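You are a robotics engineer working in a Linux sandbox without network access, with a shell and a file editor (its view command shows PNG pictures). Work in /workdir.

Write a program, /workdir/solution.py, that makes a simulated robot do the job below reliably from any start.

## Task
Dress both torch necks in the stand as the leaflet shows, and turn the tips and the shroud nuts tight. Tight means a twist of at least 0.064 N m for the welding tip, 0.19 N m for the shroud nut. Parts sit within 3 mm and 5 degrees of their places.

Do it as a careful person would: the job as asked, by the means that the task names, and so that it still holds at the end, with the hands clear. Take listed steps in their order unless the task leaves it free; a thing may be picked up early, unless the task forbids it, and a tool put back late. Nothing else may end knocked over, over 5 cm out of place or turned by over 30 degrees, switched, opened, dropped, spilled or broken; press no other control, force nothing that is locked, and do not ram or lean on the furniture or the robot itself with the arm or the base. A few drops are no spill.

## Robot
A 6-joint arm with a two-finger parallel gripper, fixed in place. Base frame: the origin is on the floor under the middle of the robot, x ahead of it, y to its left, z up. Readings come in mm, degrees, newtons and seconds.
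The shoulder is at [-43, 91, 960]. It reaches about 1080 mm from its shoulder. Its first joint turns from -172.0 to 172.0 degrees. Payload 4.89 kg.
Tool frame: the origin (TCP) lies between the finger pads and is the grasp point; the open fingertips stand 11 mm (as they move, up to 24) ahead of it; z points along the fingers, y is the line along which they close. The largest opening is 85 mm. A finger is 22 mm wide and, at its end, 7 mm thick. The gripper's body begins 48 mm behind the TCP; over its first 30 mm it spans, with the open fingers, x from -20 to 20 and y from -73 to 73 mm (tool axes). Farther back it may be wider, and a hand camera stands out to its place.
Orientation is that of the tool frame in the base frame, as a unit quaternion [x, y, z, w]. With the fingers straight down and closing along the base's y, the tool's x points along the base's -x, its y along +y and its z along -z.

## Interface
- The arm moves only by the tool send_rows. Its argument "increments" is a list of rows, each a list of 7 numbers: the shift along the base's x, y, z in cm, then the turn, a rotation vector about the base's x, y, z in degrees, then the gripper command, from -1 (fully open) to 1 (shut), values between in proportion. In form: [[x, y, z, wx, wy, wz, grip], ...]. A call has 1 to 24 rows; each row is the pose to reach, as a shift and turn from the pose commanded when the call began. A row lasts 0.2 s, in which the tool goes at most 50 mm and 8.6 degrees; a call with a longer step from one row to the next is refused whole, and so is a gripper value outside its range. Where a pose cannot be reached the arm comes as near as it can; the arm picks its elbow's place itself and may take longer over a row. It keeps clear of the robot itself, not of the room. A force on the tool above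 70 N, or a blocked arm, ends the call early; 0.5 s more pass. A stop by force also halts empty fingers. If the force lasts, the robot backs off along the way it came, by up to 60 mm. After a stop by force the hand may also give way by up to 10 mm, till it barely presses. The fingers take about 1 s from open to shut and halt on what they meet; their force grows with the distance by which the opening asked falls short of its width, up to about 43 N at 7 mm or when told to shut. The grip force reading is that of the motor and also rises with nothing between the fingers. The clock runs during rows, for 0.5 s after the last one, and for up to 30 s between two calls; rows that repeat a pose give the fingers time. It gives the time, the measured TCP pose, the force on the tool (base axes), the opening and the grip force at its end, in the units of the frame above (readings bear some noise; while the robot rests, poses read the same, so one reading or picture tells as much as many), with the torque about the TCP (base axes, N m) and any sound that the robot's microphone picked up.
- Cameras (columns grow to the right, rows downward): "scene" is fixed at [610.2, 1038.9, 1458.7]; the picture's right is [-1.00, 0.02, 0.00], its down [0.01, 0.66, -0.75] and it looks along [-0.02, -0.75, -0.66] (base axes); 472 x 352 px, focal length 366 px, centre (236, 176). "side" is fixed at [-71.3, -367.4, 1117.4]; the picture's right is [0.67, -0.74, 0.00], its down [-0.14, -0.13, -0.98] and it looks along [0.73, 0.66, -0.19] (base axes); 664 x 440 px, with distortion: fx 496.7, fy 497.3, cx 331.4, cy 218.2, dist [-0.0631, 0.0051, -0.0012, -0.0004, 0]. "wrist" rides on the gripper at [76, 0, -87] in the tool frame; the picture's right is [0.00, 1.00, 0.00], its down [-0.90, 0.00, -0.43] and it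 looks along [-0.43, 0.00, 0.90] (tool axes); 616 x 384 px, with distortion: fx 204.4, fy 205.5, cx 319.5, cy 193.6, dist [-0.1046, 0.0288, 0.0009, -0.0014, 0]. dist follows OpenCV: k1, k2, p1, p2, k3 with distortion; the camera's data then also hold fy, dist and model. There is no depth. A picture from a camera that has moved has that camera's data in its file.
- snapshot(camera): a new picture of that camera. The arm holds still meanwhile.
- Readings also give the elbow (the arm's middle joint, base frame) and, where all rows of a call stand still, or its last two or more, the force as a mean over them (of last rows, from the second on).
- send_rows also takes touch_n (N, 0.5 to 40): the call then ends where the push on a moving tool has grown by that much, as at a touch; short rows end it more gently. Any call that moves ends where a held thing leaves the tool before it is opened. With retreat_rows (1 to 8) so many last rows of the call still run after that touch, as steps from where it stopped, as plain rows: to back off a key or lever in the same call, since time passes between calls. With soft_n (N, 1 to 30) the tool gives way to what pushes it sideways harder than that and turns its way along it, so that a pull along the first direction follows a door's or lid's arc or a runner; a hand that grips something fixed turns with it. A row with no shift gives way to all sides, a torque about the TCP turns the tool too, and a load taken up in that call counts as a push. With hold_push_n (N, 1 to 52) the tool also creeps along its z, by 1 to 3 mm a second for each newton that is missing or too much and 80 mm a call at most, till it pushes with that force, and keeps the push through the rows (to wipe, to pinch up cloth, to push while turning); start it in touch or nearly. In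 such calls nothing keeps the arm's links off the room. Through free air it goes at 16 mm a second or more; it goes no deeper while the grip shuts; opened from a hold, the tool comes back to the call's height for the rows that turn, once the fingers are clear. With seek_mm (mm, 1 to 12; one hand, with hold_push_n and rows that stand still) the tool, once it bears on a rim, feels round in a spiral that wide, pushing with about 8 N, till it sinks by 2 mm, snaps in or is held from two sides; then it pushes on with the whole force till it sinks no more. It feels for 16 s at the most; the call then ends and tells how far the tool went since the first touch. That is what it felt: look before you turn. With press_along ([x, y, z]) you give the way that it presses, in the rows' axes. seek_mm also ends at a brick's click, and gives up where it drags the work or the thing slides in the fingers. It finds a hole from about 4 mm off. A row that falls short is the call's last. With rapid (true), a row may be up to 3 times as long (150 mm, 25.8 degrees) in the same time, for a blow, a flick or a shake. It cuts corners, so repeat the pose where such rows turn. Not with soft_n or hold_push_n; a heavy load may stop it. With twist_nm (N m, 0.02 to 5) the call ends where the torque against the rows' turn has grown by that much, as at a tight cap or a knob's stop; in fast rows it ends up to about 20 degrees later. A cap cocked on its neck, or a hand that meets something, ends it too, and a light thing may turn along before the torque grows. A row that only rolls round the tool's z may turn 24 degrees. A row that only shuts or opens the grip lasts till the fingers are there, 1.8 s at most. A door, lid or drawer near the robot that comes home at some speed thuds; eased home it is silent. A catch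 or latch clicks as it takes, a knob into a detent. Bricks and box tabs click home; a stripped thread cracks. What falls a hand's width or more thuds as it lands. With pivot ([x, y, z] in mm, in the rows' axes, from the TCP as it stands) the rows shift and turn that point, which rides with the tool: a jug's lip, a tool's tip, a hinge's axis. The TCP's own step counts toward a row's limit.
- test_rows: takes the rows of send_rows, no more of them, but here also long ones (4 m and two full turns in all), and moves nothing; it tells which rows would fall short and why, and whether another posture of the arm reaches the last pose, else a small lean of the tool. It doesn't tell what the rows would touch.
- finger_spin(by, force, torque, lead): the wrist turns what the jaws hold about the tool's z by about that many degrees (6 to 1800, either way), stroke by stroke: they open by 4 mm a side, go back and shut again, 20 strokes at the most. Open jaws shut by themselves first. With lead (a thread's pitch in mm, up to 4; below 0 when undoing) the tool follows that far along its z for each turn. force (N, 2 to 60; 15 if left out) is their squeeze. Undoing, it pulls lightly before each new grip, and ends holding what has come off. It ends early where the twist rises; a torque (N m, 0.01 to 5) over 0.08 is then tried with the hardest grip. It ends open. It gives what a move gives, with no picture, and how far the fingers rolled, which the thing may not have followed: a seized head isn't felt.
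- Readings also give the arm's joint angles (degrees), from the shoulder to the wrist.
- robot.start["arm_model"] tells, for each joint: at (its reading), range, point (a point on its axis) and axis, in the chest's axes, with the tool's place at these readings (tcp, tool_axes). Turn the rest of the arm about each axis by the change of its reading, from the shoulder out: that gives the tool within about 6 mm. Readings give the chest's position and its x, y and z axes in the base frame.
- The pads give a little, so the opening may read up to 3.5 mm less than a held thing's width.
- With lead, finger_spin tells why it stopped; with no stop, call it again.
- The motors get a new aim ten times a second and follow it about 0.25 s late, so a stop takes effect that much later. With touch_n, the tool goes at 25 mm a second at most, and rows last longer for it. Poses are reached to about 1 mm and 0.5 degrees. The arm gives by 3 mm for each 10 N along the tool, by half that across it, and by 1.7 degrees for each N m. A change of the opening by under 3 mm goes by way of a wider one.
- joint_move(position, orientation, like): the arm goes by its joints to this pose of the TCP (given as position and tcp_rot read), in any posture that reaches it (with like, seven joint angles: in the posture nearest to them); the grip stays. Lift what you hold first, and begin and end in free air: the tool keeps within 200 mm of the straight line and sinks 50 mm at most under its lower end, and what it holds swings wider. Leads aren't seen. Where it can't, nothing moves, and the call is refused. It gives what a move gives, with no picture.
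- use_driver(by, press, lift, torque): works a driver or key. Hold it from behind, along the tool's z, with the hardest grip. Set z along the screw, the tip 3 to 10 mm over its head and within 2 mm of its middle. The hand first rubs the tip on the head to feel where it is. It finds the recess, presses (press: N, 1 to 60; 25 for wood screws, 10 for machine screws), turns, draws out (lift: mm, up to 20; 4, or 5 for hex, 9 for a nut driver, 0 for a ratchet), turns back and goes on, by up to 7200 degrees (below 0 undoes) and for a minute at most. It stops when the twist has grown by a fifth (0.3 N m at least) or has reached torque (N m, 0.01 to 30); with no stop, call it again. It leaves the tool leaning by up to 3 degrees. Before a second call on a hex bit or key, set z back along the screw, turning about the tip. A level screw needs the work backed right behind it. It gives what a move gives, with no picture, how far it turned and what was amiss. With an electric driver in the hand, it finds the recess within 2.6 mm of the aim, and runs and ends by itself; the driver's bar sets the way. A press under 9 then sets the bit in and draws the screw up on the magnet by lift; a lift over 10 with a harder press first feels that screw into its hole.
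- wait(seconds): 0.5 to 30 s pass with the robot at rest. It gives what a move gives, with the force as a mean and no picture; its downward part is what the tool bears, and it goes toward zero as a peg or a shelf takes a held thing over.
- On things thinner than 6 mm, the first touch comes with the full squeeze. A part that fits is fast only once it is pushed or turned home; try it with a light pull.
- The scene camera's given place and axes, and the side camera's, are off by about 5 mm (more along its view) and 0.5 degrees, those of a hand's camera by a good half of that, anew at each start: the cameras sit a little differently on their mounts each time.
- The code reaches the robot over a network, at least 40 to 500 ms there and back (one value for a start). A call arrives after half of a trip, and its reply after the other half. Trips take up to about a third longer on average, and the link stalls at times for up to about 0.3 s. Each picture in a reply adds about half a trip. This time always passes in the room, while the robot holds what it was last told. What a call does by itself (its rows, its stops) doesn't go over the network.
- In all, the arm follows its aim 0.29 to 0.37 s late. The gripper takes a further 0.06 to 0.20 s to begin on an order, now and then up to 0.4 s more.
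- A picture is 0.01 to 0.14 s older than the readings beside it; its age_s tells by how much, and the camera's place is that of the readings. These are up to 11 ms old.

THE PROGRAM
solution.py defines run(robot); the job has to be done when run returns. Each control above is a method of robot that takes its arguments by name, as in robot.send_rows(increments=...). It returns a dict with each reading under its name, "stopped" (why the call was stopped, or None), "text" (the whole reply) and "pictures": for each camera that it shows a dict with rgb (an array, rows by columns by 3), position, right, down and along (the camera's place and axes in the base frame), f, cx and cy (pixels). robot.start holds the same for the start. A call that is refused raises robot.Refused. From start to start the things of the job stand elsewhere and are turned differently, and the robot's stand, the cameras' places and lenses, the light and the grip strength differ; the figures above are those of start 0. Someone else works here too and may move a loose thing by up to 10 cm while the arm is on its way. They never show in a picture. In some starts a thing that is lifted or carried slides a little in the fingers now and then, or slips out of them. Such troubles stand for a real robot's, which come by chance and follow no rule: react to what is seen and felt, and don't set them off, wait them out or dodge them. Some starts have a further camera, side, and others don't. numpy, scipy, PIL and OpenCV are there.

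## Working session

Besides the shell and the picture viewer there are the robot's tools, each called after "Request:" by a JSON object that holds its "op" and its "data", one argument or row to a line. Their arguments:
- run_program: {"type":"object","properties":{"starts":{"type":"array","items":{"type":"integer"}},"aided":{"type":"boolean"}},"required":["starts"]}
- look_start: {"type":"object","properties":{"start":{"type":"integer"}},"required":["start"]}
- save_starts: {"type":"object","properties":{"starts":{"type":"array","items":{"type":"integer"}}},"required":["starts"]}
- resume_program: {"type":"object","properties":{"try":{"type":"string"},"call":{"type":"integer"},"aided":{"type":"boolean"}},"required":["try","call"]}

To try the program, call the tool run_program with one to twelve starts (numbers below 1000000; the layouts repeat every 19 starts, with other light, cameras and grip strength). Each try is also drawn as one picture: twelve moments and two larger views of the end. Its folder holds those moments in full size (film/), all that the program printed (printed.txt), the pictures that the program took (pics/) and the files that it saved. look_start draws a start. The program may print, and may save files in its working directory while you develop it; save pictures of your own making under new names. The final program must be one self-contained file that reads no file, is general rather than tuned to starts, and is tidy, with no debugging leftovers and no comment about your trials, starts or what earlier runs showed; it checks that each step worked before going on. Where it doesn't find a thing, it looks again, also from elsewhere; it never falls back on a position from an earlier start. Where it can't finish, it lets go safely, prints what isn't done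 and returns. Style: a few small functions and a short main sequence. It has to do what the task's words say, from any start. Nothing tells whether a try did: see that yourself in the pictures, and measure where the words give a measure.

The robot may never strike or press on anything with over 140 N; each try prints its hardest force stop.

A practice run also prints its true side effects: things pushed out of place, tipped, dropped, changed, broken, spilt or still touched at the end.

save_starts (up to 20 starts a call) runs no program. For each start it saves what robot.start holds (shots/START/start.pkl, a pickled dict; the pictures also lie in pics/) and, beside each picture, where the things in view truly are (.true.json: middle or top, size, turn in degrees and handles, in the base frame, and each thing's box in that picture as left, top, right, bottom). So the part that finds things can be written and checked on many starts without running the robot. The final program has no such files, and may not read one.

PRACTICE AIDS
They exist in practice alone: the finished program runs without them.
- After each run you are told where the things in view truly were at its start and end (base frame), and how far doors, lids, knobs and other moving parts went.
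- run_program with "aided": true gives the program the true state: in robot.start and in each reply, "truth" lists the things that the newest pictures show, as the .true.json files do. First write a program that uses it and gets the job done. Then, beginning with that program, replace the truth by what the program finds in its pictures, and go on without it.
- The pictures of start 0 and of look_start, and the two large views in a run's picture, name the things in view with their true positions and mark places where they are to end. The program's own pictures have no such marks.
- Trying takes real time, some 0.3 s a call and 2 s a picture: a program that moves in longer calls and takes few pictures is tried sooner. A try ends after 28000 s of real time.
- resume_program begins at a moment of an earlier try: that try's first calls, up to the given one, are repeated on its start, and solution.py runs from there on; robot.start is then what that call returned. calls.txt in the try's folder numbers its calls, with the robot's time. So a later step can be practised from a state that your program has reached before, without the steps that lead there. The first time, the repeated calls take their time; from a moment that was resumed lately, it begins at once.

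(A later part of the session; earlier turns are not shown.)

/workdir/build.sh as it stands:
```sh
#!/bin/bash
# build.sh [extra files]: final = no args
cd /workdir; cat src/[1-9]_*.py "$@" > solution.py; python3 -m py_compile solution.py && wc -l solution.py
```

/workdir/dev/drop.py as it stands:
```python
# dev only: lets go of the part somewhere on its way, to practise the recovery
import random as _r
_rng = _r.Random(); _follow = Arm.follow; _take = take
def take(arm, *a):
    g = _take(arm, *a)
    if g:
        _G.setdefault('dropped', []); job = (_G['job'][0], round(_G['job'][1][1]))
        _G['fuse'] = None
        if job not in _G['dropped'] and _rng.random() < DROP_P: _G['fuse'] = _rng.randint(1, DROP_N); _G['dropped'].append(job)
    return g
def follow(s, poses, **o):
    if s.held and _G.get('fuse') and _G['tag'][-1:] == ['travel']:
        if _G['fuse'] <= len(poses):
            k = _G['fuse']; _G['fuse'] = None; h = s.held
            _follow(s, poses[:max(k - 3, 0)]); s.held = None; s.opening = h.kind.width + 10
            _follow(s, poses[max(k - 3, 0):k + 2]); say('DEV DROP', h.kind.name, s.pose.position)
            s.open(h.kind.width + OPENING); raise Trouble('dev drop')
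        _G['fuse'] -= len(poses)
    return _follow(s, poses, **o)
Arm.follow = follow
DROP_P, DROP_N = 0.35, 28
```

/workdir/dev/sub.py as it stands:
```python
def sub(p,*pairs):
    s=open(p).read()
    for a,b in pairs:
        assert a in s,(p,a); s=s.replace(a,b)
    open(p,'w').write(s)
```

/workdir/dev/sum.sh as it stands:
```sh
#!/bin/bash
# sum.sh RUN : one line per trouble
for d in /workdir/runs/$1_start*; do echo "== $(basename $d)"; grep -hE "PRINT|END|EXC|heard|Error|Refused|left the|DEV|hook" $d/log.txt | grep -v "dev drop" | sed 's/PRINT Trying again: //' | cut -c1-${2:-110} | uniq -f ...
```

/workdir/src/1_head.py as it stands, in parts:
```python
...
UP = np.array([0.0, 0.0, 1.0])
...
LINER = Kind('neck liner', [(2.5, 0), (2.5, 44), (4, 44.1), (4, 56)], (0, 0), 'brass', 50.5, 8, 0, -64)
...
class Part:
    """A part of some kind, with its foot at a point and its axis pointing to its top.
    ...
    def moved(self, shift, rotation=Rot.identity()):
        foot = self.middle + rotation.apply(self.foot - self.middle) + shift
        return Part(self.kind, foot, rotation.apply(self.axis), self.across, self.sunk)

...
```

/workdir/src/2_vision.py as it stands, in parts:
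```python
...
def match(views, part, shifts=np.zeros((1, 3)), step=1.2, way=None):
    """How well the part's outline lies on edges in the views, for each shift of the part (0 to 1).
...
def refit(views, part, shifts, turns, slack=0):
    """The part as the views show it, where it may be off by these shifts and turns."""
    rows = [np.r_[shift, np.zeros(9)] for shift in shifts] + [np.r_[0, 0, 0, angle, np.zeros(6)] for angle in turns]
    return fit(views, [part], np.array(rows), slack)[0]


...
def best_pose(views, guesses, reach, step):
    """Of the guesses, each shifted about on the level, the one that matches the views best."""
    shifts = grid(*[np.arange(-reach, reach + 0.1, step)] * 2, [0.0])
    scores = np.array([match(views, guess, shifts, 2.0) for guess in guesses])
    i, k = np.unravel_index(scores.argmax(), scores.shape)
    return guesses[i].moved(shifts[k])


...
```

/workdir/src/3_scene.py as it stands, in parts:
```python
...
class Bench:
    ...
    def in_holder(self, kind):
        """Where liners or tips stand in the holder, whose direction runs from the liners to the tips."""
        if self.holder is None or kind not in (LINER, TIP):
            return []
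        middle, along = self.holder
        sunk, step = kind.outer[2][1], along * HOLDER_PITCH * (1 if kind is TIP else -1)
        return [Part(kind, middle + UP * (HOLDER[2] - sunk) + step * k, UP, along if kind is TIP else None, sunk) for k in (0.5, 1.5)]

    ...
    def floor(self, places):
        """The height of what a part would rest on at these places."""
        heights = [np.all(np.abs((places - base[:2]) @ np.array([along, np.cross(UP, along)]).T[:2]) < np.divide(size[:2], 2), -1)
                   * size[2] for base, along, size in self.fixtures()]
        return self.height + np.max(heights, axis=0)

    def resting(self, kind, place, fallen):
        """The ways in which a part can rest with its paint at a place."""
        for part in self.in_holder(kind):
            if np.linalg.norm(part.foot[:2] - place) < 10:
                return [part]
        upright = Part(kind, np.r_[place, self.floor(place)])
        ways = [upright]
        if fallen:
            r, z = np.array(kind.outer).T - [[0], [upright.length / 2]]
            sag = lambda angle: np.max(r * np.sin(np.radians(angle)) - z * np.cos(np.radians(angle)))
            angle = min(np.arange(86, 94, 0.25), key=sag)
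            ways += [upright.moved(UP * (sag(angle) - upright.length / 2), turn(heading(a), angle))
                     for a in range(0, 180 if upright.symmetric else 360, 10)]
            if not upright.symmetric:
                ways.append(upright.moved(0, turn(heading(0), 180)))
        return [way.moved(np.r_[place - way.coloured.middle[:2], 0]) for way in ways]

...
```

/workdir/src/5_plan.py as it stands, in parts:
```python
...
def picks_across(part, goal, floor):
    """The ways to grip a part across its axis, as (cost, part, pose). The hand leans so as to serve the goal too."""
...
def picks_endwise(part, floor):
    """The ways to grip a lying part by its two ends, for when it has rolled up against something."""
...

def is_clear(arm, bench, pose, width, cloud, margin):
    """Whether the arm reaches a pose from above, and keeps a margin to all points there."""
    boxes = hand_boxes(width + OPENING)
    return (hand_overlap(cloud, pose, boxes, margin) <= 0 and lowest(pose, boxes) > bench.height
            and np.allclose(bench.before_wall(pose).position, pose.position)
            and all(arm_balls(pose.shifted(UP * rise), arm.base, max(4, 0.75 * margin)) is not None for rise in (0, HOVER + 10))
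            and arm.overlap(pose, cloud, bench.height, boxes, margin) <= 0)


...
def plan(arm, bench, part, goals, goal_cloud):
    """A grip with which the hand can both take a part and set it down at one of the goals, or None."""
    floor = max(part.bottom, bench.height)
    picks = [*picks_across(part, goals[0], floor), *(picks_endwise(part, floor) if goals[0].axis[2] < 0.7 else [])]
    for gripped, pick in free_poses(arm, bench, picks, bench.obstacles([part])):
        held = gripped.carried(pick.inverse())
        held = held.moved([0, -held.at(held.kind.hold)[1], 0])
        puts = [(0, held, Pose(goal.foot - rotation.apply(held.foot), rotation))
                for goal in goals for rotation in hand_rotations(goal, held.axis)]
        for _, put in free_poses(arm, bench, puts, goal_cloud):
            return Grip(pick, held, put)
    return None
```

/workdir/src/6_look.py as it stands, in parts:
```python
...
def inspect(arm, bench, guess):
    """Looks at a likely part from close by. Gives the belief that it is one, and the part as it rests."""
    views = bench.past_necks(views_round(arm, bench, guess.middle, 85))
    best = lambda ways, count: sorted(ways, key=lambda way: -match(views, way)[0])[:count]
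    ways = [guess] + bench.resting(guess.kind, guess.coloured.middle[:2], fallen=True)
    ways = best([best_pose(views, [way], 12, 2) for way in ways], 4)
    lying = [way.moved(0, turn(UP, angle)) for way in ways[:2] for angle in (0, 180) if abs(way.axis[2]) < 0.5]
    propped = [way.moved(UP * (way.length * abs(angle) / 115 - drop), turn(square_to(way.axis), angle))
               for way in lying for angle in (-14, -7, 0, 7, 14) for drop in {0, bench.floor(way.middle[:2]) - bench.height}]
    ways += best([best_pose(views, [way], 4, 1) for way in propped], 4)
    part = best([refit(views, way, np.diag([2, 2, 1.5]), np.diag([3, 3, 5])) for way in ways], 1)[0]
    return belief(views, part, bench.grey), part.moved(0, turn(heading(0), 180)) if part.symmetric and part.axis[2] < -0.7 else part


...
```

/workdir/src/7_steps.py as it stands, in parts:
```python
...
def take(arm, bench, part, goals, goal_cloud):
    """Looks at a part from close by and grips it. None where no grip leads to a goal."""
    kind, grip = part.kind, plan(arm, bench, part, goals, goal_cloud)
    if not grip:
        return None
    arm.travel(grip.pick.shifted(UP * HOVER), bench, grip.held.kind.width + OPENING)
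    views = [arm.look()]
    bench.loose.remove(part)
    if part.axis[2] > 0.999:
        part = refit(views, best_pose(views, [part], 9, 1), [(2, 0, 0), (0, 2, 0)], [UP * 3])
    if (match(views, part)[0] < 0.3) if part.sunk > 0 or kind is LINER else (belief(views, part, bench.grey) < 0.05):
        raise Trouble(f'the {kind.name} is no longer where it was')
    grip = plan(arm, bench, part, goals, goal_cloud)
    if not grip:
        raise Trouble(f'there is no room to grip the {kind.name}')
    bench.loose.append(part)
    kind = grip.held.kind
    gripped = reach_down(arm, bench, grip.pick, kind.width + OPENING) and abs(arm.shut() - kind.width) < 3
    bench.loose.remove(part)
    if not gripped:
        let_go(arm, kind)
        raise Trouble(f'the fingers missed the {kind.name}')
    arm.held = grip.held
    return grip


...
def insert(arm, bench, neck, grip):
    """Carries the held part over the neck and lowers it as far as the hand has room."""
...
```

```bash
cd /workdir; python - <<'E'
import sys; sys.path.insert(0,'dev')
from sub import sub
sub('src/6_look.py',
("""    ways += best([best_pose(views, [way], 4, 1) for way in propped], 4)
    part = best([refit(views, way, np.diag([2, 2, 1.5]), np.diag([3, 3, 5])) for way in ways], 1)[0]
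""","""    part = best([refit(views, way, 2 * np.eye(3)[:2], [UP * 5]) for way in ways], 1)[0]
    for way in best([best_pose(views, [way], 4, 1) for way in propped], 4):
        way = refit(views, way, np.diag([2, 2, 1.5]), np.diag([3, 3, 5]))
        part = way if match(views, way)[0] > 1.1 * match(views, part)[0] else part
"""))
sub('src/7_steps.py',("[(2, 0, 0), (0, 2, 0)], [UP * 3]","2 * np.eye(3)[:2], [UP * 3]"))
sub('src/3_scene.py',
("""        for part in self.in_holder(kind):
            if np.linalg.norm(part.foot[:2] - place) < 10:
                return [part]
        upright = Part(kind, np.r_[place, self.floor(place)])
        ways = [upright]
""","""        upright, ways = Part(kind, np.r_[place, self.floor(place)]), []
        standing = [part for part in self.in_holder(kind) if np.linalg.norm(part.foot[:2] - place) < 10] or [upright]
"""),
("        return [way.moved(np.r_[place","        return standing + [way.moved(np.r_[place"))
E
for f in runs/0[23]*/log.txt; do awk -v f=${f:5:12} '/ plan axis/{p=$0} /  held /{ if (p !~ /-1\.\] w/ && p != "") print f, substr(p,19,30), $0}' $f; done | grep "w \(8\|12\) " | cut -c1-150
```

```text
024_start41/ [-0.09 -0.   -1.  ] w 12 roll   889.4   held [0. 0. 0.] TRUE d=[-0.1  0.   1.6] tilt 0
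024_start42/ [-0.82  0.   -0.57] w 12 roll  1318.0   held [0. 0. 0.] TRUE d=[-2.1 -0.3  2. ] tilt 1
024_start47/ [-0.71  0.   -0.71] w 12 roll  1622.1   held [0. 0. 0.] TRUE d=[ 0.3 -0.3  0.9] tilt 2
024_start53/ [-0.82 -0.   -0.57] w 12 roll   805.2   held [0. 0. 0.] TRUE d=[-0.3 -2.9  0.7] tilt 4
026_start73/ [ 0.71  0.   -0.71] w 8 roll 0  564.5   held [-3.5 -0.   3.5] TRUE d=[-0.4 -0.3  0.3] tilt 1
027_start84/ [ 0.71  0.   -0.71] w 8 roll 9  721.7   held [-3.5 -0.   3.5] TRUE d=[-1.   0.3  1.7] tilt 1
027_start85/ [-0.71 -0.   -0.71] w 12 roll   943.6   held [0. 0. 0.] TRUE d=[1.1 2.9 1.6] tilt 3
027_start85/ [ 0.71 -0.   -0.71] w 12 roll  1137.6   held [0. 0. 0.] TRUE d=[-2.6  1.7  2.7] tilt 3
027_start85/ [ 0.71 -0.   -0.71] w 12 roll  1331.5   held [0. 0. 0.] TRUE d=[-2.8  1.1  3.6] tilt 3
027_start86/ [-0.91  0.   -0.42] w 12 roll   893.2   held [0. 0. 0.] TRUE d=[-0.2 -0.9  1.7] tilt 3
027_start86/ [-0.71  0.   -0.71] w 12 roll  1167.6   held [0. 0. 0.] TRUE d=[ 2.3 -1.2  1.7] tilt 1
027_start86/ [-0.71 -0.   -0.71] w 12 roll  1540.2   held [0. 0. 0.] TRUE d=[0.3 3.1 0.8] tilt 1
027_start90/ [ 0.71 -0.   -0.71] w 8 roll 8  858.1   held [-2.5 -0.   2.5] TRUE d=[0.2 0.2 2.6] tilt 1
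027_start90/ [ 0.91 -0.   -0.42] w 12 roll  1391.8   held [-3.2  0.   1.5] TRUE d=[-2.   0.   1.3] tilt 2
027_start90/ [-0.71  0.   -0.71] w 12 roll  1767.7   held [0. 0. 0.] TRUE d=[0.5 2.7 1.4] tilt 1
027_start94/ [-0.71  0.   -0.71] w 12 roll  1225.8   held [0. 0. 0.] TRUE d=[0.5 3.  0.9] tilt 3
027_start94/ [ 0.71 -0.   -0.71] w 12 roll  1468.7   held [-5.3 -0.   5.3] TRUE d=[ 0.7 -2.7  2.3] tilt 2
031_start191 [-0.82  0.   -0.57] w 12 roll  1293.9   held [0. 0. 0.] TRUE d=[-0.1 -0.8  1.1] tilt 2
031_start203 [-0.82 -0.   -0.57] w 12 roll   948.1   held [0. 0. 0.] TRUE d=[-0.9 -0.   0.5] tilt 2
032_start186 [ 0.71  0.   -0.71] w 8 roll -  441.7   held [0. 0. 0.] TRUE d=[ 0.4  0.1 -0.8] tilt 1
032_start186 [ 0.09  0.   -1.  ] w 12 roll   593.5   held [0. 0. 0.] TRUE d=[ 0.3 -0.3  0.9] tilt 1
032_start186 [-0.71  0.   -0.71] w 12 roll   794.7   held [0. 0. 0.] TRUE d=[-0.5 -0.3  0.5] tilt 1
032_start190 [ 0.71 -0.   -0.71] w 8 roll 1  386.2   held [-2.1 -0.   2.1] TRUE d=[-5.6  3.  -1.8] tilt 12
032_start194 [-0.91  0.   -0.42] w 12 roll   693.1   held [0. 0. 0.] TRUE d=[ 0.3  0.8 -0.7] tilt 1
032_start204 [ 0.71  0.   -0.71] w 8 roll -  486.8   held [0. 0. 0.] TRUE d=[-0.2 -0.8 -0. ] tilt 2
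032_start204 [ 0.71 -0.   -0.71] w 12 roll   761.6   held [0. 0. 0.] TRUE d=[ 0.3 -0.7  0.4] tilt 2
```

```bash
cd /workdir; ./build.sh dev/hooks.py dev/drop.py
```

```text
1387 solution.py
```

Request:
{"op": "run_program", "data": {
  "starts": [205,206,207,208,209,210,211,212,213,214],
  "aided": true
}}

```text
start 205: the program ran to its end; ended at 2279 s after 944 calls; force stops 0; side effects: none; picture: runs/033_start205/film.png
truly, at the start (base frame, mm): insulator ring middle [803.0, 419.0, 747.0], turned 28.0 degrees; gas diffuser middle [674.0, 460.0, 750.0], turned 165.0 degrees; spatter guard middle [804.0, 629.0, 747.0], turned 141.0 degrees; gas shroud middle [576.0, 265.0, 776.0], turned -15.0 degrees; insulator ring middle [624.0, 482.0, 747.0], turned 139.0 degrees; gas diffuser middle [576.0, 363.0, 750.0], turned 2.0 degrees; spatter guard middle [831.0, 271.0, 747.0], turned 130.0 degrees; gas shroud middle [862.0, -115.0, 776.0], turned -105.0 degrees; welding tip middle [784.0, -28.0, 802.0], turned 16.0 degrees; shroud nut middle [634.0, 182.0, 748.0], turned 37.0 degrees; welding tip middle [797.0, -71.0, 802.0], turned 16.0 degrees; shroud nut middle [831.0, 332.0, 748.0], turned -176.0 degrees
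truly, at the end (base frame, mm): insulator ring middle [721.0, 360.0, 847.0], turned 32.0 degrees; gas diffuser middle [721.0, 360.0, 864.0], turned 150.0 degrees; spatter guard middle [720.0, 240.0, 881.0], turned 107.0 degrees; gas shroud middle [720.0, 360.0, 876.0], turned -17.0 degrees; insulator ring middle [720.0, 240.0, 847.0], turned 123.0 degrees; gas diffuser middle [720.0, 240.0, 864.0], turned -27.0 degrees; spatter guard middle [720.0, 360.0, 881.0], turned 145.0 degrees; gas shroud middle [720.0, 240.0, 876.0], turned 122.0 degrees; welding tip middle [720.0, 360.0, 890.0], turned -21.0 degrees; shroud nut middle [720.0, 240.0, 841.0], turned -96.0 degrees; welding tip middle [720.0, 240.0, 890.0], turned 45.0 degrees; shroud nut middle [720.0, 360.0, 841.0], turned -106.0 degrees; leaflet middle [994.0, 359.0, 873.0], turned -86.0 degrees; tip holder middle [778.0, -7.0, 764.0], turned -74.0 degrees

start 206: the program ran to its end; ended at 1208 s after 506 calls; force stops 0; side effects: none; picture: runs/033_start206/film.png
truly, at the start (base frame, mm): insulator ring middle [793.0, 361.0, 747.0], turned 140.0 degrees; gas diffuser middle [725.0, 473.0, 750.0], turned -3.0 degrees; spatter guard middle [504.0, 290.0, 747.0], turned 54.0 degrees; gas shroud middle [725.0, 173.0, 776.0], turned 17.0 degrees; insulator ring middle [660.0, 562.0, 747.0], turned 118.0 degrees; gas diffuser middle [748.0, 301.0, 750.0], turned 77.0 degrees; spatter guard middle [700.0, 653.0, 747.0], turned -77.0 degrees; gas shroud middle [558.0, -130.0, 776.0], turned -28.0 degrees; welding tip middle [742.0, 21.0, 802.0], turned 17.0 degrees; shroud nut middle [512.0, 111.0, 748.0], turned -149.0 degrees; welding tip middle [755.0, -22.0, 802.0],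 turned 17.0 degrees; shroud nut middle [592.0, 247.0, 748.0], turned -68.0 degrees; tip holder middle [735.0, 43.0, 764.0], turned -73.0 degrees
truly, at the end (base frame, mm): neck liner middle [734.0, 259.0, 743.0], turned 148.0 degrees; insulator ring middle [793.0, 361.0, 747.0], turned 140.0 degrees; gas diffuser middle [725.0, 473.0, 750.0], turned -3.0 degrees; spatter guard middle [504.0, 290.0, 747.0], turned 54.0 degrees; gas shroud middle [411.0, 211.0, 776.0], turned 33.0 degrees; neck liner middle [656.0, 137.0, 743.0], turned -135.0 degrees; insulator ring middle [660.0, 562.0, 747.0], turned 118.0 degrees; gas diffuser middle [511.0, 410.0, 750.0], turned 90.0 degrees; spatter guard middle [700.0, 653.0, 747.0], turned -77.0 degrees; gas shroud middle [558.0, -130.0, 776.0], turned -28.0 degrees; welding tip middle [742.0, 21.0, 802.0], turned 17.0 degrees; shroud nut middle [512.0, 111.0, 748.0], turned -149.0 degrees; welding tip middle [755.0, -22.0, 802.0], turned 17.0 degrees; shroud nut middle [592.0, 247.0, 748.0], turned -68.0 degrees; leaflet middle [955.0, 363.0, 873.0], turned -93.0 degrees; tip holder middle [736.0, 43.0, 764.0], turned -73.0 degrees

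start 207: the program ran to its end; ended at 1846 s after 660 calls; force stops 0; side effects: none; picture: runs/033_start207/film.png
truly, at the start (base frame, mm): neck liner middle [672.0, -493.0, 772.0], turned -157.0 degrees; insulator ring middle [810.0, -203.0, 747.0], turned -70.0 degrees; gas diffuser middle [721.0, -269.0, 750.0], turned 164.0 degrees; spatter guard middle [1052.0, -163.0, 747.0], turned 158.0 degrees; gas shroud middle [546.0, -381.0, 776.0], turned -28.0 degrees; neck liner middle [631.0, -510.0, 772.0], turned -157.0 degrees; insulator ring middle [837.0, -461.0, 747.0], turned 55.0 degrees; gas diffuser middle [924.0, -231.0, 750.0], turned 1.0 degrees; spatter guard middle [943.0, -368.0, 747.0], turned -137.0 degrees; gas shroud middle [633.0, -281.0, 776.0], turned 114.0 degrees; welding tip middle [589.0, -528.0, 802.0], turned -67.0 degrees; shroud nut middle [459.0, -596.0, 748.0], turned -47.0 degrees; welding tip middle [548.0, -545.0, 802.0], turned -67.0 degrees; shroud nut middle [615.0, -650.0, 748.0], turned 140.0 degrees
truly, at the end (base frame, mm): neck liner middle [835.0, -325.0, 840.0], turned -135.0 degrees; insulator ring middle [835.0, -325.0, 847.0], turned -70.0 degrees; gas diffuser middle [834.0, -324.0, 864.0], turned 165.0 degrees; spatter guard middle [750.0, -410.0, 881.0], turned 128.0 degrees; gas shroud middle [750.0, -410.0, 876.0], turned -165.0 degrees; neck liner middle [750.0, -410.0, 840.0], turned -136.0 degrees; insulator ring middle [750.0, -410.0, 847.0], turned -15.0 degrees; gas diffuser middle [749.0, -410.0, 864.0], turned -14.0 degrees; spatter guard middle [834.0, -324.0, 881.0], turned -135.0 degrees; gas shroud middle [835.0, -324.0, 876.0], turned 114.0 degrees; welding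 tip middle [835.0, -325.0, 890.0], turned -45.0 degrees; shroud nut middle [750.0, -410.0, 841.0], turned 73.0 degrees; welding tip middle [750.0, -410.0, 890.0], turned -45.0 degrees; shroud nut middle [835.0, -325.0, 841.0], turned -133.0 degrees; tip holder middle [610.0, -519.0, 764.0], turned -157.0 degrees; leaflet middle [976.0, -548.0, 873.0], turned -136.0 degrees

start 208: the program ran to its end; ended at 1850 s after 733 calls; force stops 0; side effects: none; picture: runs/033_start208/film.png
truly, at the start (base frame, mm): insulator ring middle [608.0, 295.0, 747.0], turned 53.0 degrees; gas diffuser middle [704.0, 485.0, 750.0], turned -103.0 degrees; spatter guard middle [618.0, 458.0, 747.0], turned 31.0 degrees; gas shroud middle [662.0, 83.0, 776.0], turned -93.0 degrees; insulator ring middle [552.0, 407.0, 747.0], turned 166.0 degrees; gas diffuser middle [748.0, 462.0, 750.0], turned -165.0 degrees; spatter guard middle [810.0, 87.0, 747.0], turned -52.0 degrees; gas shroud middle [695.0, -57.0, 776.0], turned 52.0 degrees; welding tip middle [778.0, -58.0, 802.0], turned 7.0 degrees; shroud nut middle [603.0, -100.0, 748.0], turned -173.0 degrees; welding tip middle [784.0, -103.0, 802.0], turned 7.0 degrees; shroud nut middle [553.0, -19.0, 748.0], turned 16.0 degrees
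truly, at the end (base frame, mm): insulator ring middle [720.0, 310.0, 847.0], turned 56.0 degrees; gas diffuser middle [720.0, 190.0, 864.0], turned -128.0 degrees; spatter guard middle [720.0, 310.0, 881.0], turned 15.0 degrees; gas shroud middle [720.0, 310.0, 876.0], turned -147.0 degrees; insulator ring middle [720.0, 190.0, 847.0], turned 130.0 degrees; gas diffuser middle [721.0, 310.0, 864.0], turned -180.0 degrees; spatter guard middle [720.0, 190.0, 881.0], turned -32.0 degrees; gas shroud middle [720.0, 190.0, 876.0], turned -30.0 degrees; welding tip middle [720.0, 310.0, 890.0], turned 30.0 degrees; shroud nut middle [720.0, 190.0, 841.0], turned 62.0 degrees; welding tip middle [720.0, 190.0, 890.0], turned 30.0 degrees; shroud nut middle [720.0, 310.0, 841.0], turned 126.0 degrees; leaflet middle [974.0, 294.0, 873.0], turned -89.0 degrees; tip holder middle [775.0, -36.0, 764.0], turned -83.0 degrees

start 209: the program ran to its end; ended at 2106 s after 786 calls; force stops 0; side effects: none; picture: runs/033_start209/film.png
truly, at the start (base frame, mm): neck liner middle [783.0, 133.0, 772.0], turned -100.0 degrees; insulator ring middle [703.0, 456.0, 747.0], turned -88.0 degrees; gas diffuser middle [823.0, 457.0, 750.0], turned 125.0 degrees; spatter guard middle [623.0, 614.0, 747.0], turned 158.0 degrees; gas shroud middle [658.0, 51.0, 776.0], turned 113.0 degrees; neck liner middle [776.0, 89.0, 772.0], turned -100.0 degrees; insulator ring middle [579.0, 495.0, 747.0], turned -117.0 degrees; gas diffuser middle [909.0, 380.0, 750.0], turned -148.0 degrees; spatter guard middle [854.0, 538.0, 747.0], turned -115.0 degrees; gas shroud middle [637.0, 158.0, 776.0], turned 102.0 degrees; welding tip middle [768.0, 44.0, 802.0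], turned -10.0 degrees; shroud nut middle [710.0, 238.0, 748.0], turned -173.0 degrees; welding tip middle [760.0, 0.0, 802.0], turned -10.0 degrees; shroud nut middle [867.0, -111.0, 748.0], turned -176.0 degrees
truly, at the end (base frame, mm): neck liner middle [820.0, 360.0, 840.0], turned -102.0 degrees; insulator ring middle [820.0, 360.0, 847.0], turned -110.0 degrees; gas diffuser middle [820.0, 360.0, 864.0], turned 121.0 degrees; spatter guard middle [820.0, 240.0, 881.0], turned 128.0 degrees; gas shroud middle [820.0, 240.0, 876.0], turned 89.0 degrees; neck liner middle [820.0, 240.0, 840.0], turned -89.0 degrees; insulator ring middle [820.0, 240.0, 847.0], turned -146.0 degrees; gas diffuser middle [820.0, 240.0, 864.0], turned -164.0 degrees; spatter guard middle [820.0, 360.0, 881.0], turned -128.0 degrees; gas shroud middle [820.0, 360.0, 876.0], turned 96.0 degrees; welding tip middle [820.0, 360.0, 890.0], turned 15.0 degrees; shroud nut middle [820.0, 360.0, 841.0], turned -89.0 degrees; welding tip middle [820.0, 240.0, 890.0], turned 74.0 degrees; shroud nut middle [820.0, 240.0, 841.0], turned 80.0 degrees; tip holder middle [772.0, 67.0, 764.0], turned -100.0 degrees; leaflet middle [1088.0, 273.0, 873.0], turned -95.0 degrees

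start 210: the program ran to its end; ended at 2136 s after 870 calls; force stops 0; side effects: none; picture: runs/033_start210/film.png
truly, at the start (base frame, mm): insulator ring middle [628.0, 290.0, 747.0], turned 137.0 degrees; gas diffuser middle [833.0, 330.0, 750.0], turned -179.0 degrees; spatter guard middle [544.0, 357.0, 747.0], turned -47.0 degrees; gas shroud middle [781.0, 280.0, 776.0], turned 46.0 degrees; insulator ring middle [634.0, 376.0, 747.0], turned -80.0 degrees; gas diffuser middle [818.0, 383.0, 750.0], turned -59.0 degrees; spatter guard middle [475.0, 436.0, 747.0], turned -62.0 degrees; gas shroud middle [804.0, 148.0, 776.0], turned 66.0 degrees; welding tip middle [823.0, -41.0, 802.0], turned 16.0 degrees; shroud nut middle [629.0, -112.0, 748.0], turned -56.0 degrees; welding tip middle [836.0, -84.0, 802.0], turned 16.0 degrees; shroud nut middle [780.0, -168.0, 748.0], turned -51.0 degrees
truly, at the end (base frame, mm): insulator ring middle [720.0, 310.0, 847.0], turned 137.0 degrees; gas diffuser middle [720.0, 310.0, 864.0], turned -179.0 degrees; spatter guard middle [720.0, 310.0, 881.0], turned -59.0 degrees; gas shroud middle [720.0, 310.0, 876.0], turned 11.0 degrees; insulator ring middle [720.0, 190.0, 847.0], turned -110.0 degrees; gas diffuser middle [720.0, 189.0, 864.0], turned 119.0 degrees; spatter guard middle [720.0, 190.0, 881.0], turned -111.0 degrees; gas shroud middle [720.0, 190.0, 876.0], turned 55.0 degrees; welding tip middle [720.0, 310.0, 890.0], turned 30.0 degrees; shroud nut middle [720.0, 310.0, 841.0], turned -173.0 degrees; welding tip middle [720.0, 190.0, 890.0], turned 30.0 degrees; shroud nut middle [720.0, 190.0, 841.0], turned 99.0 degrees; leaflet middle [996.0, 223.0, 873.0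], turned -95.0 degrees; tip holder middle [817.0, -20.0, 764.0], turned -74.0 degrees

start 211: the program ran to its end; ended at 1790 s after 753 calls; force stops 0; side effects: none; picture: runs/033_start211/film.png
truly, at the start (base frame, mm): neck liner middle [712.0, 184.0, 772.0], turned -88.0 degrees; insulator ring middle [502.0, 624.0, 747.0], turned 33.0 degrees; gas diffuser middle [823.0, 322.0, 750.0], turned 72.0 degrees; spatter guard middle [545.0, 354.0, 747.0], turned -63.0 degrees; gas shroud middle [630.0, 154.0, 776.0], turned 93.0 degrees; neck liner middle [713.0, 139.0, 772.0], turned -88.0 degrees; insulator ring middle [636.0, 569.0, 747.0], turned 140.0 degrees; gas diffuser middle [493.0, 379.0, 750.0], turned 27.0 degrees; spatter guard middle [792.0, 617.0, 747.0], turned 2.0 degrees; gas shroud middle [785.0, 43.0, 776.0], turned -113.0 degrees; welding tip middle [715.0, 94.0, 802.0], turned 2.0 degrees; shroud nut middle [771.0, 265.0, 748.0], turned -88.0 degrees; welding tip middle [717.0, 49.0, 802.0], turned 2.0 degrees; shroud nut middle [527.0, 228.0, 748.0], turned -137.0 degrees; tip holder middle [714.0, 116.0, 764.0], turned -88.0 degrees
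truly, at the end (base frame, mm): neck liner middle [670.0, 410.0, 840.0], turned -97.0 degrees; insulator ring middle [670.0, 290.0, 847.0], turned 0.0 degrees; gas diffuser middle [670.0, 410.0, 864.0], turned 86.0 degrees; spatter guard middle [670.0, 410.0, 881.0], turned -60.0 degrees; gas shroud middle [670.0, 410.0, 876.0], turned 39.0 degrees; neck liner middle [670.0, 290.0, 840.0], turned 154.0 degrees; insulator ring middle [670.0, 410.0, 847.0], turned 124.0 degrees; gas diffuser middle [670.0, 290.0, 864.0], turned 13.0 degrees; spatter guard middle [670.0, 290.0, 881.0], turned -14.0 degrees; gas shroud middle [670.0, 290.0, 876.0], turned 122.0 degrees; welding tip middle [670.0, 410.0, 890.0], turned 30.0 degrees; shroud nut middle [670.0, 410.0, 841.0], turned 136.0 degrees; welding tip middle [670.0, 290.0, 890.0], turned 30.0 degrees; shroud nut middle [670.0, 290.0, 841.0], turned 78.0 degrees; tip holder middle [714.0, 116.0, 764.0], turned -88.0 degrees; leaflet middle [967.0, 288.0, 873.0], turned -90.0 degrees

start 212: the program ran to its end; ended at 1943 s after 766 calls; force stops 0; side effects: none; picture: runs/033_start212/film.png
truly, at the start (base frame, mm): neck liner middle [941.0, 36.0, 772.0], turned -94.0 degrees; insulator ring middle [761.0, 346.0, 747.0], turned -62.0 degrees; gas diffuser middle [634.0, 481.0, 750.0], turned 159.0 degrees; spatter guard middle [678.0, 297.0, 747.0], turned -119.0 degrees; gas shroud middle [720.0, -4.0, 776.0], turned 5.0 degrees; insulator ring middle [958.0, 488.0, 747.0], turned 99.0 degrees; gas diffuser middle [688.0, 193.0, 750.0], turned -48.0 degrees; spatter guard middle [904.0, 282.0, 747.0], turned 45.0 degrees; gas shroud middle [569.0, 2.0, 776.0], turned 8.0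 degrees; welding tip middle [935.0, -54.0, 802.0], turned -4.0 degrees; shroud nut middle [814.0, -184.0, 748.0], turned -178.0 degrees; welding tip middle [932.0, -99.0, 802.0], turned -4.0 degrees; shroud nut middle [887.0, -255.0, 748.0], turned -17.0 degrees
truly, at the end (base frame, mm): neck liner middle [820.0, 260.0, 840.0], turned -88.0 degrees; insulator ring middle [820.0, 260.0, 847.0], turned -62.0 degrees; gas diffuser middle [820.0, 140.0, 864.0], turned 126.0 degrees; spatter guard middle [820.0, 140.0, 881.0], turned -135.0 degrees; gas shroud middle [820.0, 260.0, 876.0], turned -44.0 degrees; insulator ring middle [820.0, 140.0, 847.0], turned -123.0 degrees; gas diffuser middle [820.0, 260.0, 864.0], turned -47.0 degrees; spatter guard middle [820.0, 260.0, 881.0], turned 43.0 degrees; gas shroud middle [820.0, 140.0, 876.0], turned -92.0 degrees; welding tip middle [820.0, 260.0, 890.0], turned 15.0 degrees; shroud nut middle [820.0, 260.0, 841.0], turned 110.0 degrees; welding tip middle [820.0, 140.0, 890.0], turned 15.0 degrees; shroud nut middle [820.0, 140.0, 841.0], turned -131.0 degrees; tip holder middle [936.0, -32.0, 764.0], turned -93.0 degrees; leaflet middle [1079.0, 201.0, 873.0], turned -91.0 degrees

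start 213: the program ran to its end; ended at 4833 s after 1964 calls; force stops 0; side effects: tn diffuser1 on the floor; picture: runs/033_start213/film.png
truly, at the start (base frame, mm): neck liner middle [839.0, 235.0, 772.0], turned -107.0 degrees; insulator ring middle [623.0, 449.0, 747.0], turned -6.0 degrees; gas diffuser middle [762.0, 702.0, 750.0], turned -89.0 degrees; spatter guard middle [760.0, 623.0, 747.0], turned 5.0 degrees; gas shroud middle [531.0, 76.0, 776.0], turned -42.0 degrees; neck liner middle [826.0, 192.0, 772.0], turned -107.0 degrees; insulator ring middle [525.0, 532.0, 747.0], turned 108.0 degrees; gas diffuser middle [751.0, 552.0, 750.0], turned -110.0 degrees; spatter guard middle [564.0, 604.0, 747.0], turned -112.0 degrees; gas shroud middle [638.0, -4.0, 776.0], turned 81.0 degrees; welding tip middle [813.0, 149.0, 802.0], turned -17.0 degrees; shroud nut middle [660.0, 248.0, 748.0], turned -114.0 degrees; welding tip middle [800.0, 106.0, 802.0], turned -17.0 degrees; shroud nut middle [807.0, 18.0, 748.0], turned 131.0 degrees; tip holder middle [820.0, 170.0, 764.0], turned -107.0 degrees
truly, at the end (base frame, mm): neck liner middle [720.0, 460.0, 840.0], turned -90.0 degrees; insulator ring middle [720.0, 460.0, 847.0], turned 3.0 degrees; gas diffuser middle [720.0, 460.0, 864.0], turned -104.0 degrees; spatter guard middle [760.0, 623.0, 747.0], turned 5.0 degrees; gas shroud middle [531.0, 76.0, 776.0], turned -42.0 degrees; neck liner middle [720.0, 340.0, 840.0], turned -89.0 degrees; insulator ring middle [720.0, 340.0, 847.0], turned 78.0 degrees; gas diffuser middle [1125.0, 793.0, 11.0], turned -167.0 degrees; spatter guard middle [564.0, 604.0, 747.0], turned -112.0 degrees; gas shroud middle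 [638.0, -4.0, 776.0], turned 81.0 degrees; welding tip middle [813.0, 149.0, 802.0], turned -17.0 degrees; shroud nut middle [660.0, 248.0, 748.0], turned -114.0 degrees; welding tip middle [800.0, 106.0, 802.0], turned -17.0 degrees; shroud nut middle [807.0, 18.0, 748.0], turned 131.0 degrees

start 214: the program ran to its end; ended at 2356 s after 907 calls; force stops 0; side effects: none; picture: runs/033_start214/film.png
truly, at the start (base frame, mm): neck liner middle [884.0, 91.0, 772.0], turned -100.0 degrees; insulator ring middle [749.0, 578.0, 747.0], turned 63.0 degrees; gas diffuser middle [614.0, 374.0, 750.0], turned -20.0 degrees; spatter guard middle [641.0, 258.0, 747.0], turned 52.0 degrees; gas shroud middle [745.0, -180.0, 776.0], turned 117.0 degrees; neck liner middle [875.0, 46.0, 772.0], turned -100.0 degrees; insulator ring middle [694.0, 520.0, 747.0], turned -77.0 degrees; gas diffuser middle [736.0, 527.0, 750.0], turned -103.0 degrees; spatter guard middle [780.0, 486.0, 747.0], turned -20.0 degrees; gas shroud middle [761.0, -68.0, 776.0], turned 72.0 degrees; welding tip middle [867.0, 2.0, 802.0], turned -10.0 degrees; shroud nut middle [681.0, 75.0, 748.0], turned -90.0 degrees; welding tip middle [859.0, -42.0, 802.0], turned -10.0 degrees; shroud nut middle [631.0, 188.0, 748.0], turned -165.0 degrees
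truly, at the end (base frame, mm): neck liner middle [770.0, 360.0, 840.0], turned -103.0 degrees; insulator ring middle [770.0, 240.0, 847.0], turned 31.0 degrees; gas diffuser middle [770.0, 360.0, 864.0], turned 159.0 degrees; spatter guard middle [770.0, 240.0, 881.0], turned 53.0 degrees; gas shroud middle [770.0, 240.0, 876.0], turned 87.0 degrees; neck liner middle [770.0, 240.0, 840.0], turned -121.0 degrees; insulator ring middle [770.0, 360.0, 847.0], turned -90.0 degrees; gas diffuser middle [770.0, 240.0, 864.0], turned -119.0 degrees; spatter guard middle [770.0, 360.0, 881.0], turned -33.0 degrees; gas shroud middle [770.0, 360.0, 876.0], turned 6.0 degrees; welding tip middle [770.0, 360.0, 890.0], turned 30.0 degrees; shroud nut middle [770.0, 240.0, 841.0], turned 150.0 degrees; welding tip middle [770.0, 240.0, 890.0], turned 15.0 degrees; shroud nut middle [770.0, 360.0, 841.0], turned 61.0 degrees; leaflet middle [965.0, 396.0, 873.0], turned -94.0 degrees; tip holder middle [871.0, 24.0, 764.0], turned -100.0 degrees
```

```bash
cd /workdir; grep -c "DEV DROP" runs/033_*/log.txt | cut -d: -f2 | tr '\n' ' '; echo; dev/sum.sh 033 110 40 | grep -v "DEV DROP\|heard: thud$\|Both necks\|END"; grep -c leant runs/033_*/moves.txt | cut -d: -f2 | tr '\n' ' '; grep -v "search\|on neck" runs/033_start206/log.txt | cut -c1-150
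```

```text
6 1 3 6 6 3 3 6 2 3 
== 033_start205
1436.7 the gas shroud slipped.
1660.9    REPLY lay_out/travel stopped in row 6: the held thing left the tool; the commanded pose is now the m
1665.7 the gas shroud slipped.
1851.1 the shroud nut is no longer where it was.
== 033_start206
 162.3 the neck liner slipped.
 285.0    REPLY insert/travel heard: thud|stopped in row 3: the held thing left the tool; the commanded pose i
 287.7 the neck liner slipped.
 870.0 there is no room to grip the neck liner.
1199.6 PRINT Giving up: the neck liner could not be fitted. Not fitted: neck liner, neck liner, insulator ring
== 033_start207
== 033_start208
 506.7 the fingers missed the insulator ring.
== 033_start209
 721.8 the fingers missed the gas diffuser.
== 033_start210
 916.6 the welding tip slipped.
1001.3    REPLY insert/travel stopped in row 6: the held thing left the tool; the commanded pose is now the me
1006.6 the welding tip slipped.
1486.0 the gas shroud slipped.
1900.9    REPLY insert/travel stopped in row 6: the held thing left the tool; the commanded pose is now the me
1905.0 the shroud nut slipped.
== 033_start211
1153.1 the fingers missed the spatter guard.
== 033_start212
== 033_start213
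 437.4 the fingers missed the insulator ring.
 652.0    REPLY is_on_neck/travel heard: thud, thud, thud
1255.2 no gas diffuser is at hand.
2316.7 the gas diffuser is no longer where it was.
2809.8 no gas diffuser is at hand.
3356.2 the gas diffuser is no longer where it was.
4341.7 no gas diffuser is at hand.
4830.2 the gas diffuser is no longer where it was.
4830.2 PRINT Giving up: the gas diffuser could not be fitted. Not fitted: gas diffuser, welding tip, welding t
== 033_start214
 600.6 no neck liner is at hand.
1102.5    REPLY insert/travel stopped in row 6: the held thing left the tool; the commanded pose is now the me
1106.9 the gas diffuser slipped.
1212.4 the gas diffuser doesn't show on the neck.
0 0 0 0 0 0 0 0 0 0   90.0 necks True [670.6  360.   876.03] [670.64 239.91 876.03] 120.09 mount [-1.9   1.48 -0.81  0.22 -0.38  0.11]
 113.9 holder (array([736.62,  41.96, 740.03]), array([-0.31,  0.95,  0.  ])) (array([735.62,  42.96, 740.03]), array([ 0.29, -0.96,  0.  ])) [0.56, 0
 113.9 survey: missing [] holder (array([735.62,  42.96, 740.03]), array([ 0.29, -0.96,  0.  ])) leaflet (array([856.62, 371.96, 740.03]), array([-0.0
 113.9 ## neck liner real 130
 113.9  plan axis [ 0.  0. -1.] w 8 roll -118 -125
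 136.2   match 0.62 neck liner [715.7 106.1 771.9] ax [0. 0. 1.] TRUE d=[ 0.7 -0.9 -0.1] tilt 0
 136.2  plan axis [ 0.  0. -1.] w 8 roll -118 -125
 162.3 PRINT Trying again: the neck liner slipped.
 255.7   belief 0.59 neck liner [700.8 286.5 755.5] ax [1.   0.   0.04] TRUE d=[-0.2 -0.5  1.5] tilt 90
 255.7 add True neck liner [700.8 286.5 755.5] ax [1.   0.   0.04] TRUE d=[-0.2 -0.5  1.5] tilt 90
 255.7  plan axis [-0.71  0.   -0.71] w 8 roll -7 -116
 272.5   match 0.56 neck liner [700.8 286.5 755.5] ax [1.   0.   0.04] TRUE d=[-0.2 -0.5  1.5] tilt 90
 272.5  plan axis [-0.71  0.   -0.71] w 8 roll -7 -5
 285.0    REPLY insert/travel heard: thud|stopped in row 3: the held thing left the tool; the commanded pose is now the measured one
 287.7 PRINT Trying again: the neck liner slipped.
 358.6   belief 0.59 neck liner [736.1 258.1 743.5] ax [-0.54 -0.84  0.04] TRUE d=[1.1 0.1 0.5] tilt 88
 358.6 add True neck liner [736.1 258.1 743.5] ax [-0.54 -0.84  0.04] TRUE d=[1.1 0.1 0.5] tilt 88
 358.6  plan NONE neck liner [736.1 258.1 743.5] ax [-0.54 -0.84  0.04]
 358.6  plan axis [ 0.  0. -1.] w 8 roll 126 115
 375.6   match 0.62 neck liner [729.4  64.5 771.9] ax [0. 0. 1.] TRUE d=[ 0.4  0.5 -0.1] tilt 0
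 375.6  plan axis [ 0.  0. -1.] w 8 roll 126 130
 396.2 DEV DROP neck liner [716.22 216.51 876.06]
 398.0 PRINT Trying again: dev drop.
 536.8   belief 0.00 neck liner [624.3 335.1 755.5] ax [-0.02 -1.    0.04] TRUE d=[-110.7   77.1   12.5] tilt 88
 564.8   belief 0.00 neck liner [624.4 360.6 755.5] ax [-0.01 -1.    0.04] TRUE d=[-110.6  102.6   12.5] tilt 88
 661.5   belief 0.55 neck liner [735.6 258.  743.5] ax [-0.53 -0.85  0.04] TRUE d=[ 0.6 -0.   0.5] tilt 88
 661.5 add False neck liner [735.6 258.  743.5] ax [-0.53 -0.85  0.04] TRUE d=[ 0.6 -0.   0.5] tilt 88
 661.5  plan axis [ 0.  0. -1.] w 29 roll -108 -117
 677.0   belief 0.51 gas shroud [726.  172.7 776.5] ax [0. 0. 1.] TRUE d=[ 1.  -0.3  0.5] tilt 0
 677.0  plan axis [ 0.  0. -1.] w 29 roll -108 -102
 728.3   belief 0.55 gas shroud [411.4 210.4 776.5] ax [0. 0. 1.] TRUE d=[ 0.4 -0.6  0.5] tilt 0
 728.3 add True gas shroud [411.4 210.4 776.5] ax [0. 0. 1.] TRUE d=[ 0.4 -0.6  0.5] tilt 0
 789.1   belief 0.56 neck liner [656.5 136.5 743.5] ax [-0.72  0.7   0.04] TRUE d=[ 0.5 -0.5  0.5] tilt 88
 789.1 add True neck liner [656.5 136.5 743.5] ax [-0.72  0.7   0.04] TRUE d=[ 0.5 -0.5  0.5] tilt 88
 789.1  plan NONE neck liner [736.1 258.1 743.5] ax [-0.54 -0.84  0.04]
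 789.1  plan NONE neck liner [656.5 136.5 743.5] ax [-0.72  0.7   0.04]
 789.1  plan NONE neck liner [736.1 258.1 743.5] ax [-0.54 -0.84  0.04]
 789.1  plan axis [ 0.  0. -1.] w 22 roll 137 120
 809.6   belief 0.64 gas diffuser [748.8 301.6 750. ] ax [0. 0. 1.] TRUE d=[0.8 0.6 0. ] tilt 0
 809.6  plan axis [ 0.  0. -1.] w 22 roll 137 135
 870.0   belief 0.67 gas diffuser [511.3 410.3 750. ] ax [0. 0. 1.] TRUE d=[0.3 0.3 0. ] tilt 0
 870.0 add True gas diffuser [511.3 410.3 750. ] ax [0. 0. 1.] TRUE d=[0.3 0.3 0. ] tilt 0
 870.0  plan NONE neck liner [736.1 258.1 743.5] ax [-0.54 -0.84  0.04]
 870.0  plan NONE neck liner [656.5 136.5 743.5] ax [-0.72  0.7   0.04]
 870.0  plan NONE neck liner [736.1 258.1 743.5] ax [-0.54 -0.84  0.04]
 870.0 PRINT Trying again: there is no room to grip the neck liner.
 966.6   belief 0.58 neck liner [734.3 259.  742.9] ax [-0.54 -0.84  0.05] TRUE d=[ 0.3  0.  -0.1] tilt 88
 966.6 add True neck liner [734.3 259.  742.9] ax [-0.54 -0.84  0.05] TRUE d=[ 0.3  0.  -0.1] tilt 88
 966.6  plan NONE neck liner [734.3 259.  742.9] ax [-0.54 -0.84  0.05]
 966.6  plan NONE neck liner [656.5 136.5 743.5] ax [-0.72  0.7   0.04]
 966.6  plan NONE neck liner [734.3 259.  742.9] ax [-0.54 -0.84  0.05]
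 966.6 PRINT Trying again: there is no room to grip the neck liner.
1046.8   belief 0.56 neck liner [734.5 258.8 743.5] ax [-0.54 -0.84  0.04] TRUE d=[ 0.5 -0.2  0.5] tilt 88
1046.8 add True neck liner [734.5 258.8 743.5] ax [-0.54 -0.84  0.04] TRUE d=[ 0.5 -0.2  0.5] tilt 88
1046.8  plan NONE neck liner [734.5 258.8 743.5] ax [-0.54 -0.84  0.04]
1046.8  plan NONE neck liner [656.5 136.5 743.5] ax [-0.72  0.7   0.04]
1046.8  plan NONE neck liner [734.5 258.8 743.5] ax [-0.54 -0.84  0.04]
1046.8 PRINT Trying again: there is no room to grip the neck liner.
1123.2   belief 0.56 neck liner [734.4 258.9 743.5] ax [-0.54 -0.84  0.04] TRUE d=[ 0.4 -0.1  0.5] tilt 88
1123.2 add True neck liner [734.4 258.9 743.5] ax [-0.54 -0.84  0.04] TRUE d=[ 0.4 -0.1  0.5] tilt 88
1123.2  plan NONE neck liner [734.4 258.9 743.5] ax [-0.54 -0.84  0.04]
1123.2  plan NONE neck liner [656.5 136.5 743.5] ax [-0.72  0.7   0.04]
1123.2  plan NONE neck liner [734.4 258.9 743.5] ax [-0.54 -0.84  0.04]
1123.2 PRINT Trying again: there is no room to grip the neck liner.
1199.6   belief 0.56 neck liner [734.5 258.7 743.5] ax [-0.55 -0.83  0.04] TRUE d=[ 0.5 -0.3  0.5] tilt 88
1199.6 add True neck liner [734.5 258.7 743.5] ax [-0.55 -0.83  0.04] TRUE d=[ 0.5 -0.3  0.5] tilt 88
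1199.6  plan NONE neck liner [734.5 258.7 743.5] ax [-0.55 -0.83  0.04]
1199.6  plan NONE neck liner [656.5 136.5 743.5] ax [-0.72  0.7   0.04]
1199.6  plan NONE neck liner [734.5 258.7 743.5] ax [-0.55 -0.83  0.04]
1199.6 PRINT Trying again: there is no room to grip the neck liner.
1199.6 PRINT Giving up: the neck liner could not be fitted. Not fitted: neck liner, neck liner, insulator ring, insulator ring, gas diffuser, gas diff
1207.5 END real 1623
```

```bash
cd /workdir; python - <<'E'
import sys; sys.path.insert(0,'dev')
from sub import sub
sub('src/5_plan.py',
("""def is_clear(""",'''def picks_by_shaft(liner, goal, floor):
    """The ways to grip a lying liner by its thin shaft, for when there is no room at its head."""
    for hold in (2, 20):
        for cost, part, pose in picks_across(Part(LINER._replace(width=5, hold=hold), liner.foot, liner.axis), goal, floor):
            yield cost + 30, part, pose


def is_clear('''),
("""    picks = [*picks_across(part, goals[0], floor), *(picks_endwise(part, floor) if goals[0].axis[2] < 0.7 else [])]
""","""    picks = list(picks_across(part, goals[0], floor))
    if goals[0].axis[2] < 0.7:
        picks += [*picks_endwise(part, floor), *(picks_by_shaft(part, goals[0], floor) if part.kind is LINER else [])]
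"""))
E
grep -l "no room" runs/0[23]*/log.txt; cd dev; export OMP_NUM_THREADS=1; L=$(grep -l "no room" ../runs/0{2[4-9],3}*/log.txt | cut -d/ -f3); (for r in $(echo $L | tr ' ' '\n' | sed -n 'p;n'); do timeout 250 python t29.py $r 2>&1 | tail -3; done > /tmp/o1 &  for r in $(echo $L | tr ' ' '\n' | sed -n 'n;p'); do timeout 250 python t29.py $r 2>&1 | tail -3; done > /tmp/o2; wait); cat /tmp/o1 /tmp/o2 | cut -c1-250
```

```text
runs/020_start40/log.txt
runs/024_start41/log.txt
runs/024_start56/log.txt
runs/024_start57/log.txt
runs/024_start58/log.txt
runs/025_start70/log.txt
runs/027_start88/log.txt
runs/027_start89/log.txt
runs/027_start93/log.txt
runs/031_start191/log.txt
runs/031_start201/log.txt
runs/032_start190/log.txt
runs/032_start196/log.txt
runs/032_start202/log.txt
runs/033_start206/log.txt
024_start41 base [ 60.    0.1 959.8] welding tip [906.7 -21.4 761.2] []
   PLAN (array([-0.,  0., -1.]), 12)   all, hand free, reachable, all ok [8280    2 5642    1] least overlap -2.7 31s
   PLAN (array([-0.,  0., -1.]), 12)   all, hand free, reachable, all ok [8280    2 5642    1] least overlap -2.7 27s
024_start57 base [ 60.   -0.1 960. ] gas diffuser [861.2 367.9 763.2] [('neck liner', [820.0, 360.0, 840.0]), ('insulator ring', [820.0, 360.0, 847.0]), ('gas diffuser', [820.0, 360.0, 864.0])]
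   PLAN None   all, hand free, reachable, all ok [8280  298 4582    0] least overlap 14.1 31s
   PLAN None   all, hand free, reachable, all ok [8280  298 4582    0] least overlap 14.1 30s
  File "/workdir/dev/t29.py", line 11, in setup
    fh=open(f'/workdir/runs/{run}/views.pk','rb'); T=[]
FileNotFoundError: [Errno 2] No such file or directory: '/workdir/runs/025_start70/views.pk'
027_start89 base [ 59.9   0.2 960. ] neck liner [682.9 107.9 742.8] []
   PLAN None   all, hand free, reachable, all ok [42  0 42  0] least overlap 11.1 0s
   PLAN None   all, hand free, reachable, all ok [360   0 350   0] least overlap 6.7 2s
  File "/workdir/dev/t29.py", line 11, in setup
    fh=open(f'/workdir/runs/{run}/views.pk','rb'); T=[]
FileNotFoundError: [Errno 2] No such file or directory: '/workdir/runs/031_start191/views.pk'
032_start190 base [ 60.   -0.1 960. ] neck liner [892.1 226.8 743.4] []
   PLAN None   all, hand free, reachable, all ok [42 15  3  0] least overlap 28.0 0s
   PLAN None   all, hand free, reachable, all ok [484  66 294   0] least overlap 20.4 3s
032_start202 base [ 59.9   0.  960.1] welding tip [781.9 206.4 746.7] [('neck liner', [720.0, 240.0, 840.0])]
   PLAN None   all, hand free, reachable, all ok [42  0 42  0] least overlap 10.0 0s
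   PLAN None   all, hand free, reachable, all ok [632   0 554   0] least overlap 7.3 3s
024_start56 base [ 60.1   0.  960.1] neck liner [742.9 102.2 743.7] [('gas shroud', [662.0, 83.0, 776.0]), ('spatter guard', [810.0, 87.0, 747.0])]
   PLAN None   all, hand free, reachable, all ok [42  0 42  0] least overlap 37.7 0s
   PLAN (array([-1., -0., -0.]), 5)   all, hand free, reachable, all ok [484  15 406  15] least overlap -28.0 2s
024_start58 base [ 60.1   0.  959.9] gas diffuser [777.  321.3 750.2] [('gas shroud', [781.0, 280.0, 776.0]), ('neck liner', [720.0, 310.0, 840.0]), ('insulator ring', [720.0, 310.0, 847.0]), ('gas diffuser', [720.0, 309.0, 864.0])]
   PLAN None   all, hand free, reachable, all ok [8280    0 6342    0] least overlap 5.4 37s
   PLAN None   all, hand free, reachable, all ok [8280    0 6342    0] least overlap 5.4 37s
027_start88 base [ 59.9   0.  960.1] welding tip [785.9 235.7 746.1] [('neck liner', [720.0, 240.0, 840.0]), ('insulator ring', [720.0, 240.0, 847.0]), ('gas diffuser', [720.0, 240.0, 864.0])]
   PLAN None   all, hand free, reachable, all ok [42  0 38  0] least overlap 4.5 0s
   PLAN None   all, hand free, reachable, all ok [620   3 425   0] least overlap 4.6 3s
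027_start93 base [ 60.    0.1 960. ] welding tip [ 703.  -437.8  752.8] [('welding tip', [695.0, -446.0, 753.0]), ('neck liner', [750.0, -410.0, 840.0]), ('insulator ring', [750.0, -410.0, 847.0]), ('gas diffuser', [750.0, -410.0, 864.0])]
   PLAN None   all, hand free, reachable, all ok [122   0 122   0] least overlap 4.6 1s
   PLAN None   all, hand free, reachable, all ok [446   0 446   0] least overlap 3.4 2s
031_start201 base [ 60.   0. 960.] insulator ring [ 944.3 -167.1  760.3] [('insulator ring', [906.0, -184.0, 847.0])]
   PLAN None   all, hand free, reachable, all ok [8280  434 4337    0] least overlap 11.9 28s
   PLAN None   all, hand free, reachable, all ok [8280  434 4337    0] least overlap 11.9 31s
032_start196 base [ 59.9   0.1 960. ] neck liner [897.5 406.9 744.2] []
   PLAN None   all, hand free, reachable, all ok [42  0  0  0] least overlap 99.0 0s
   PLAN None   all, hand free, reachable, all ok [460  28 166   0] least overlap -1.6 2s
033_start206 base [ 60.    0.1 960. ] neck liner [736.1 258.1 743.5] []
   PLAN None   all, hand free, reachable, all ok [42  0 42  0] least overlap 83.2 0s
   PLAN (array([ 0.77, -0.  ,  0.64]), 5)   all, hand free, reachable, all ok [448   0 424   0] least overlap 4.3 3s
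```

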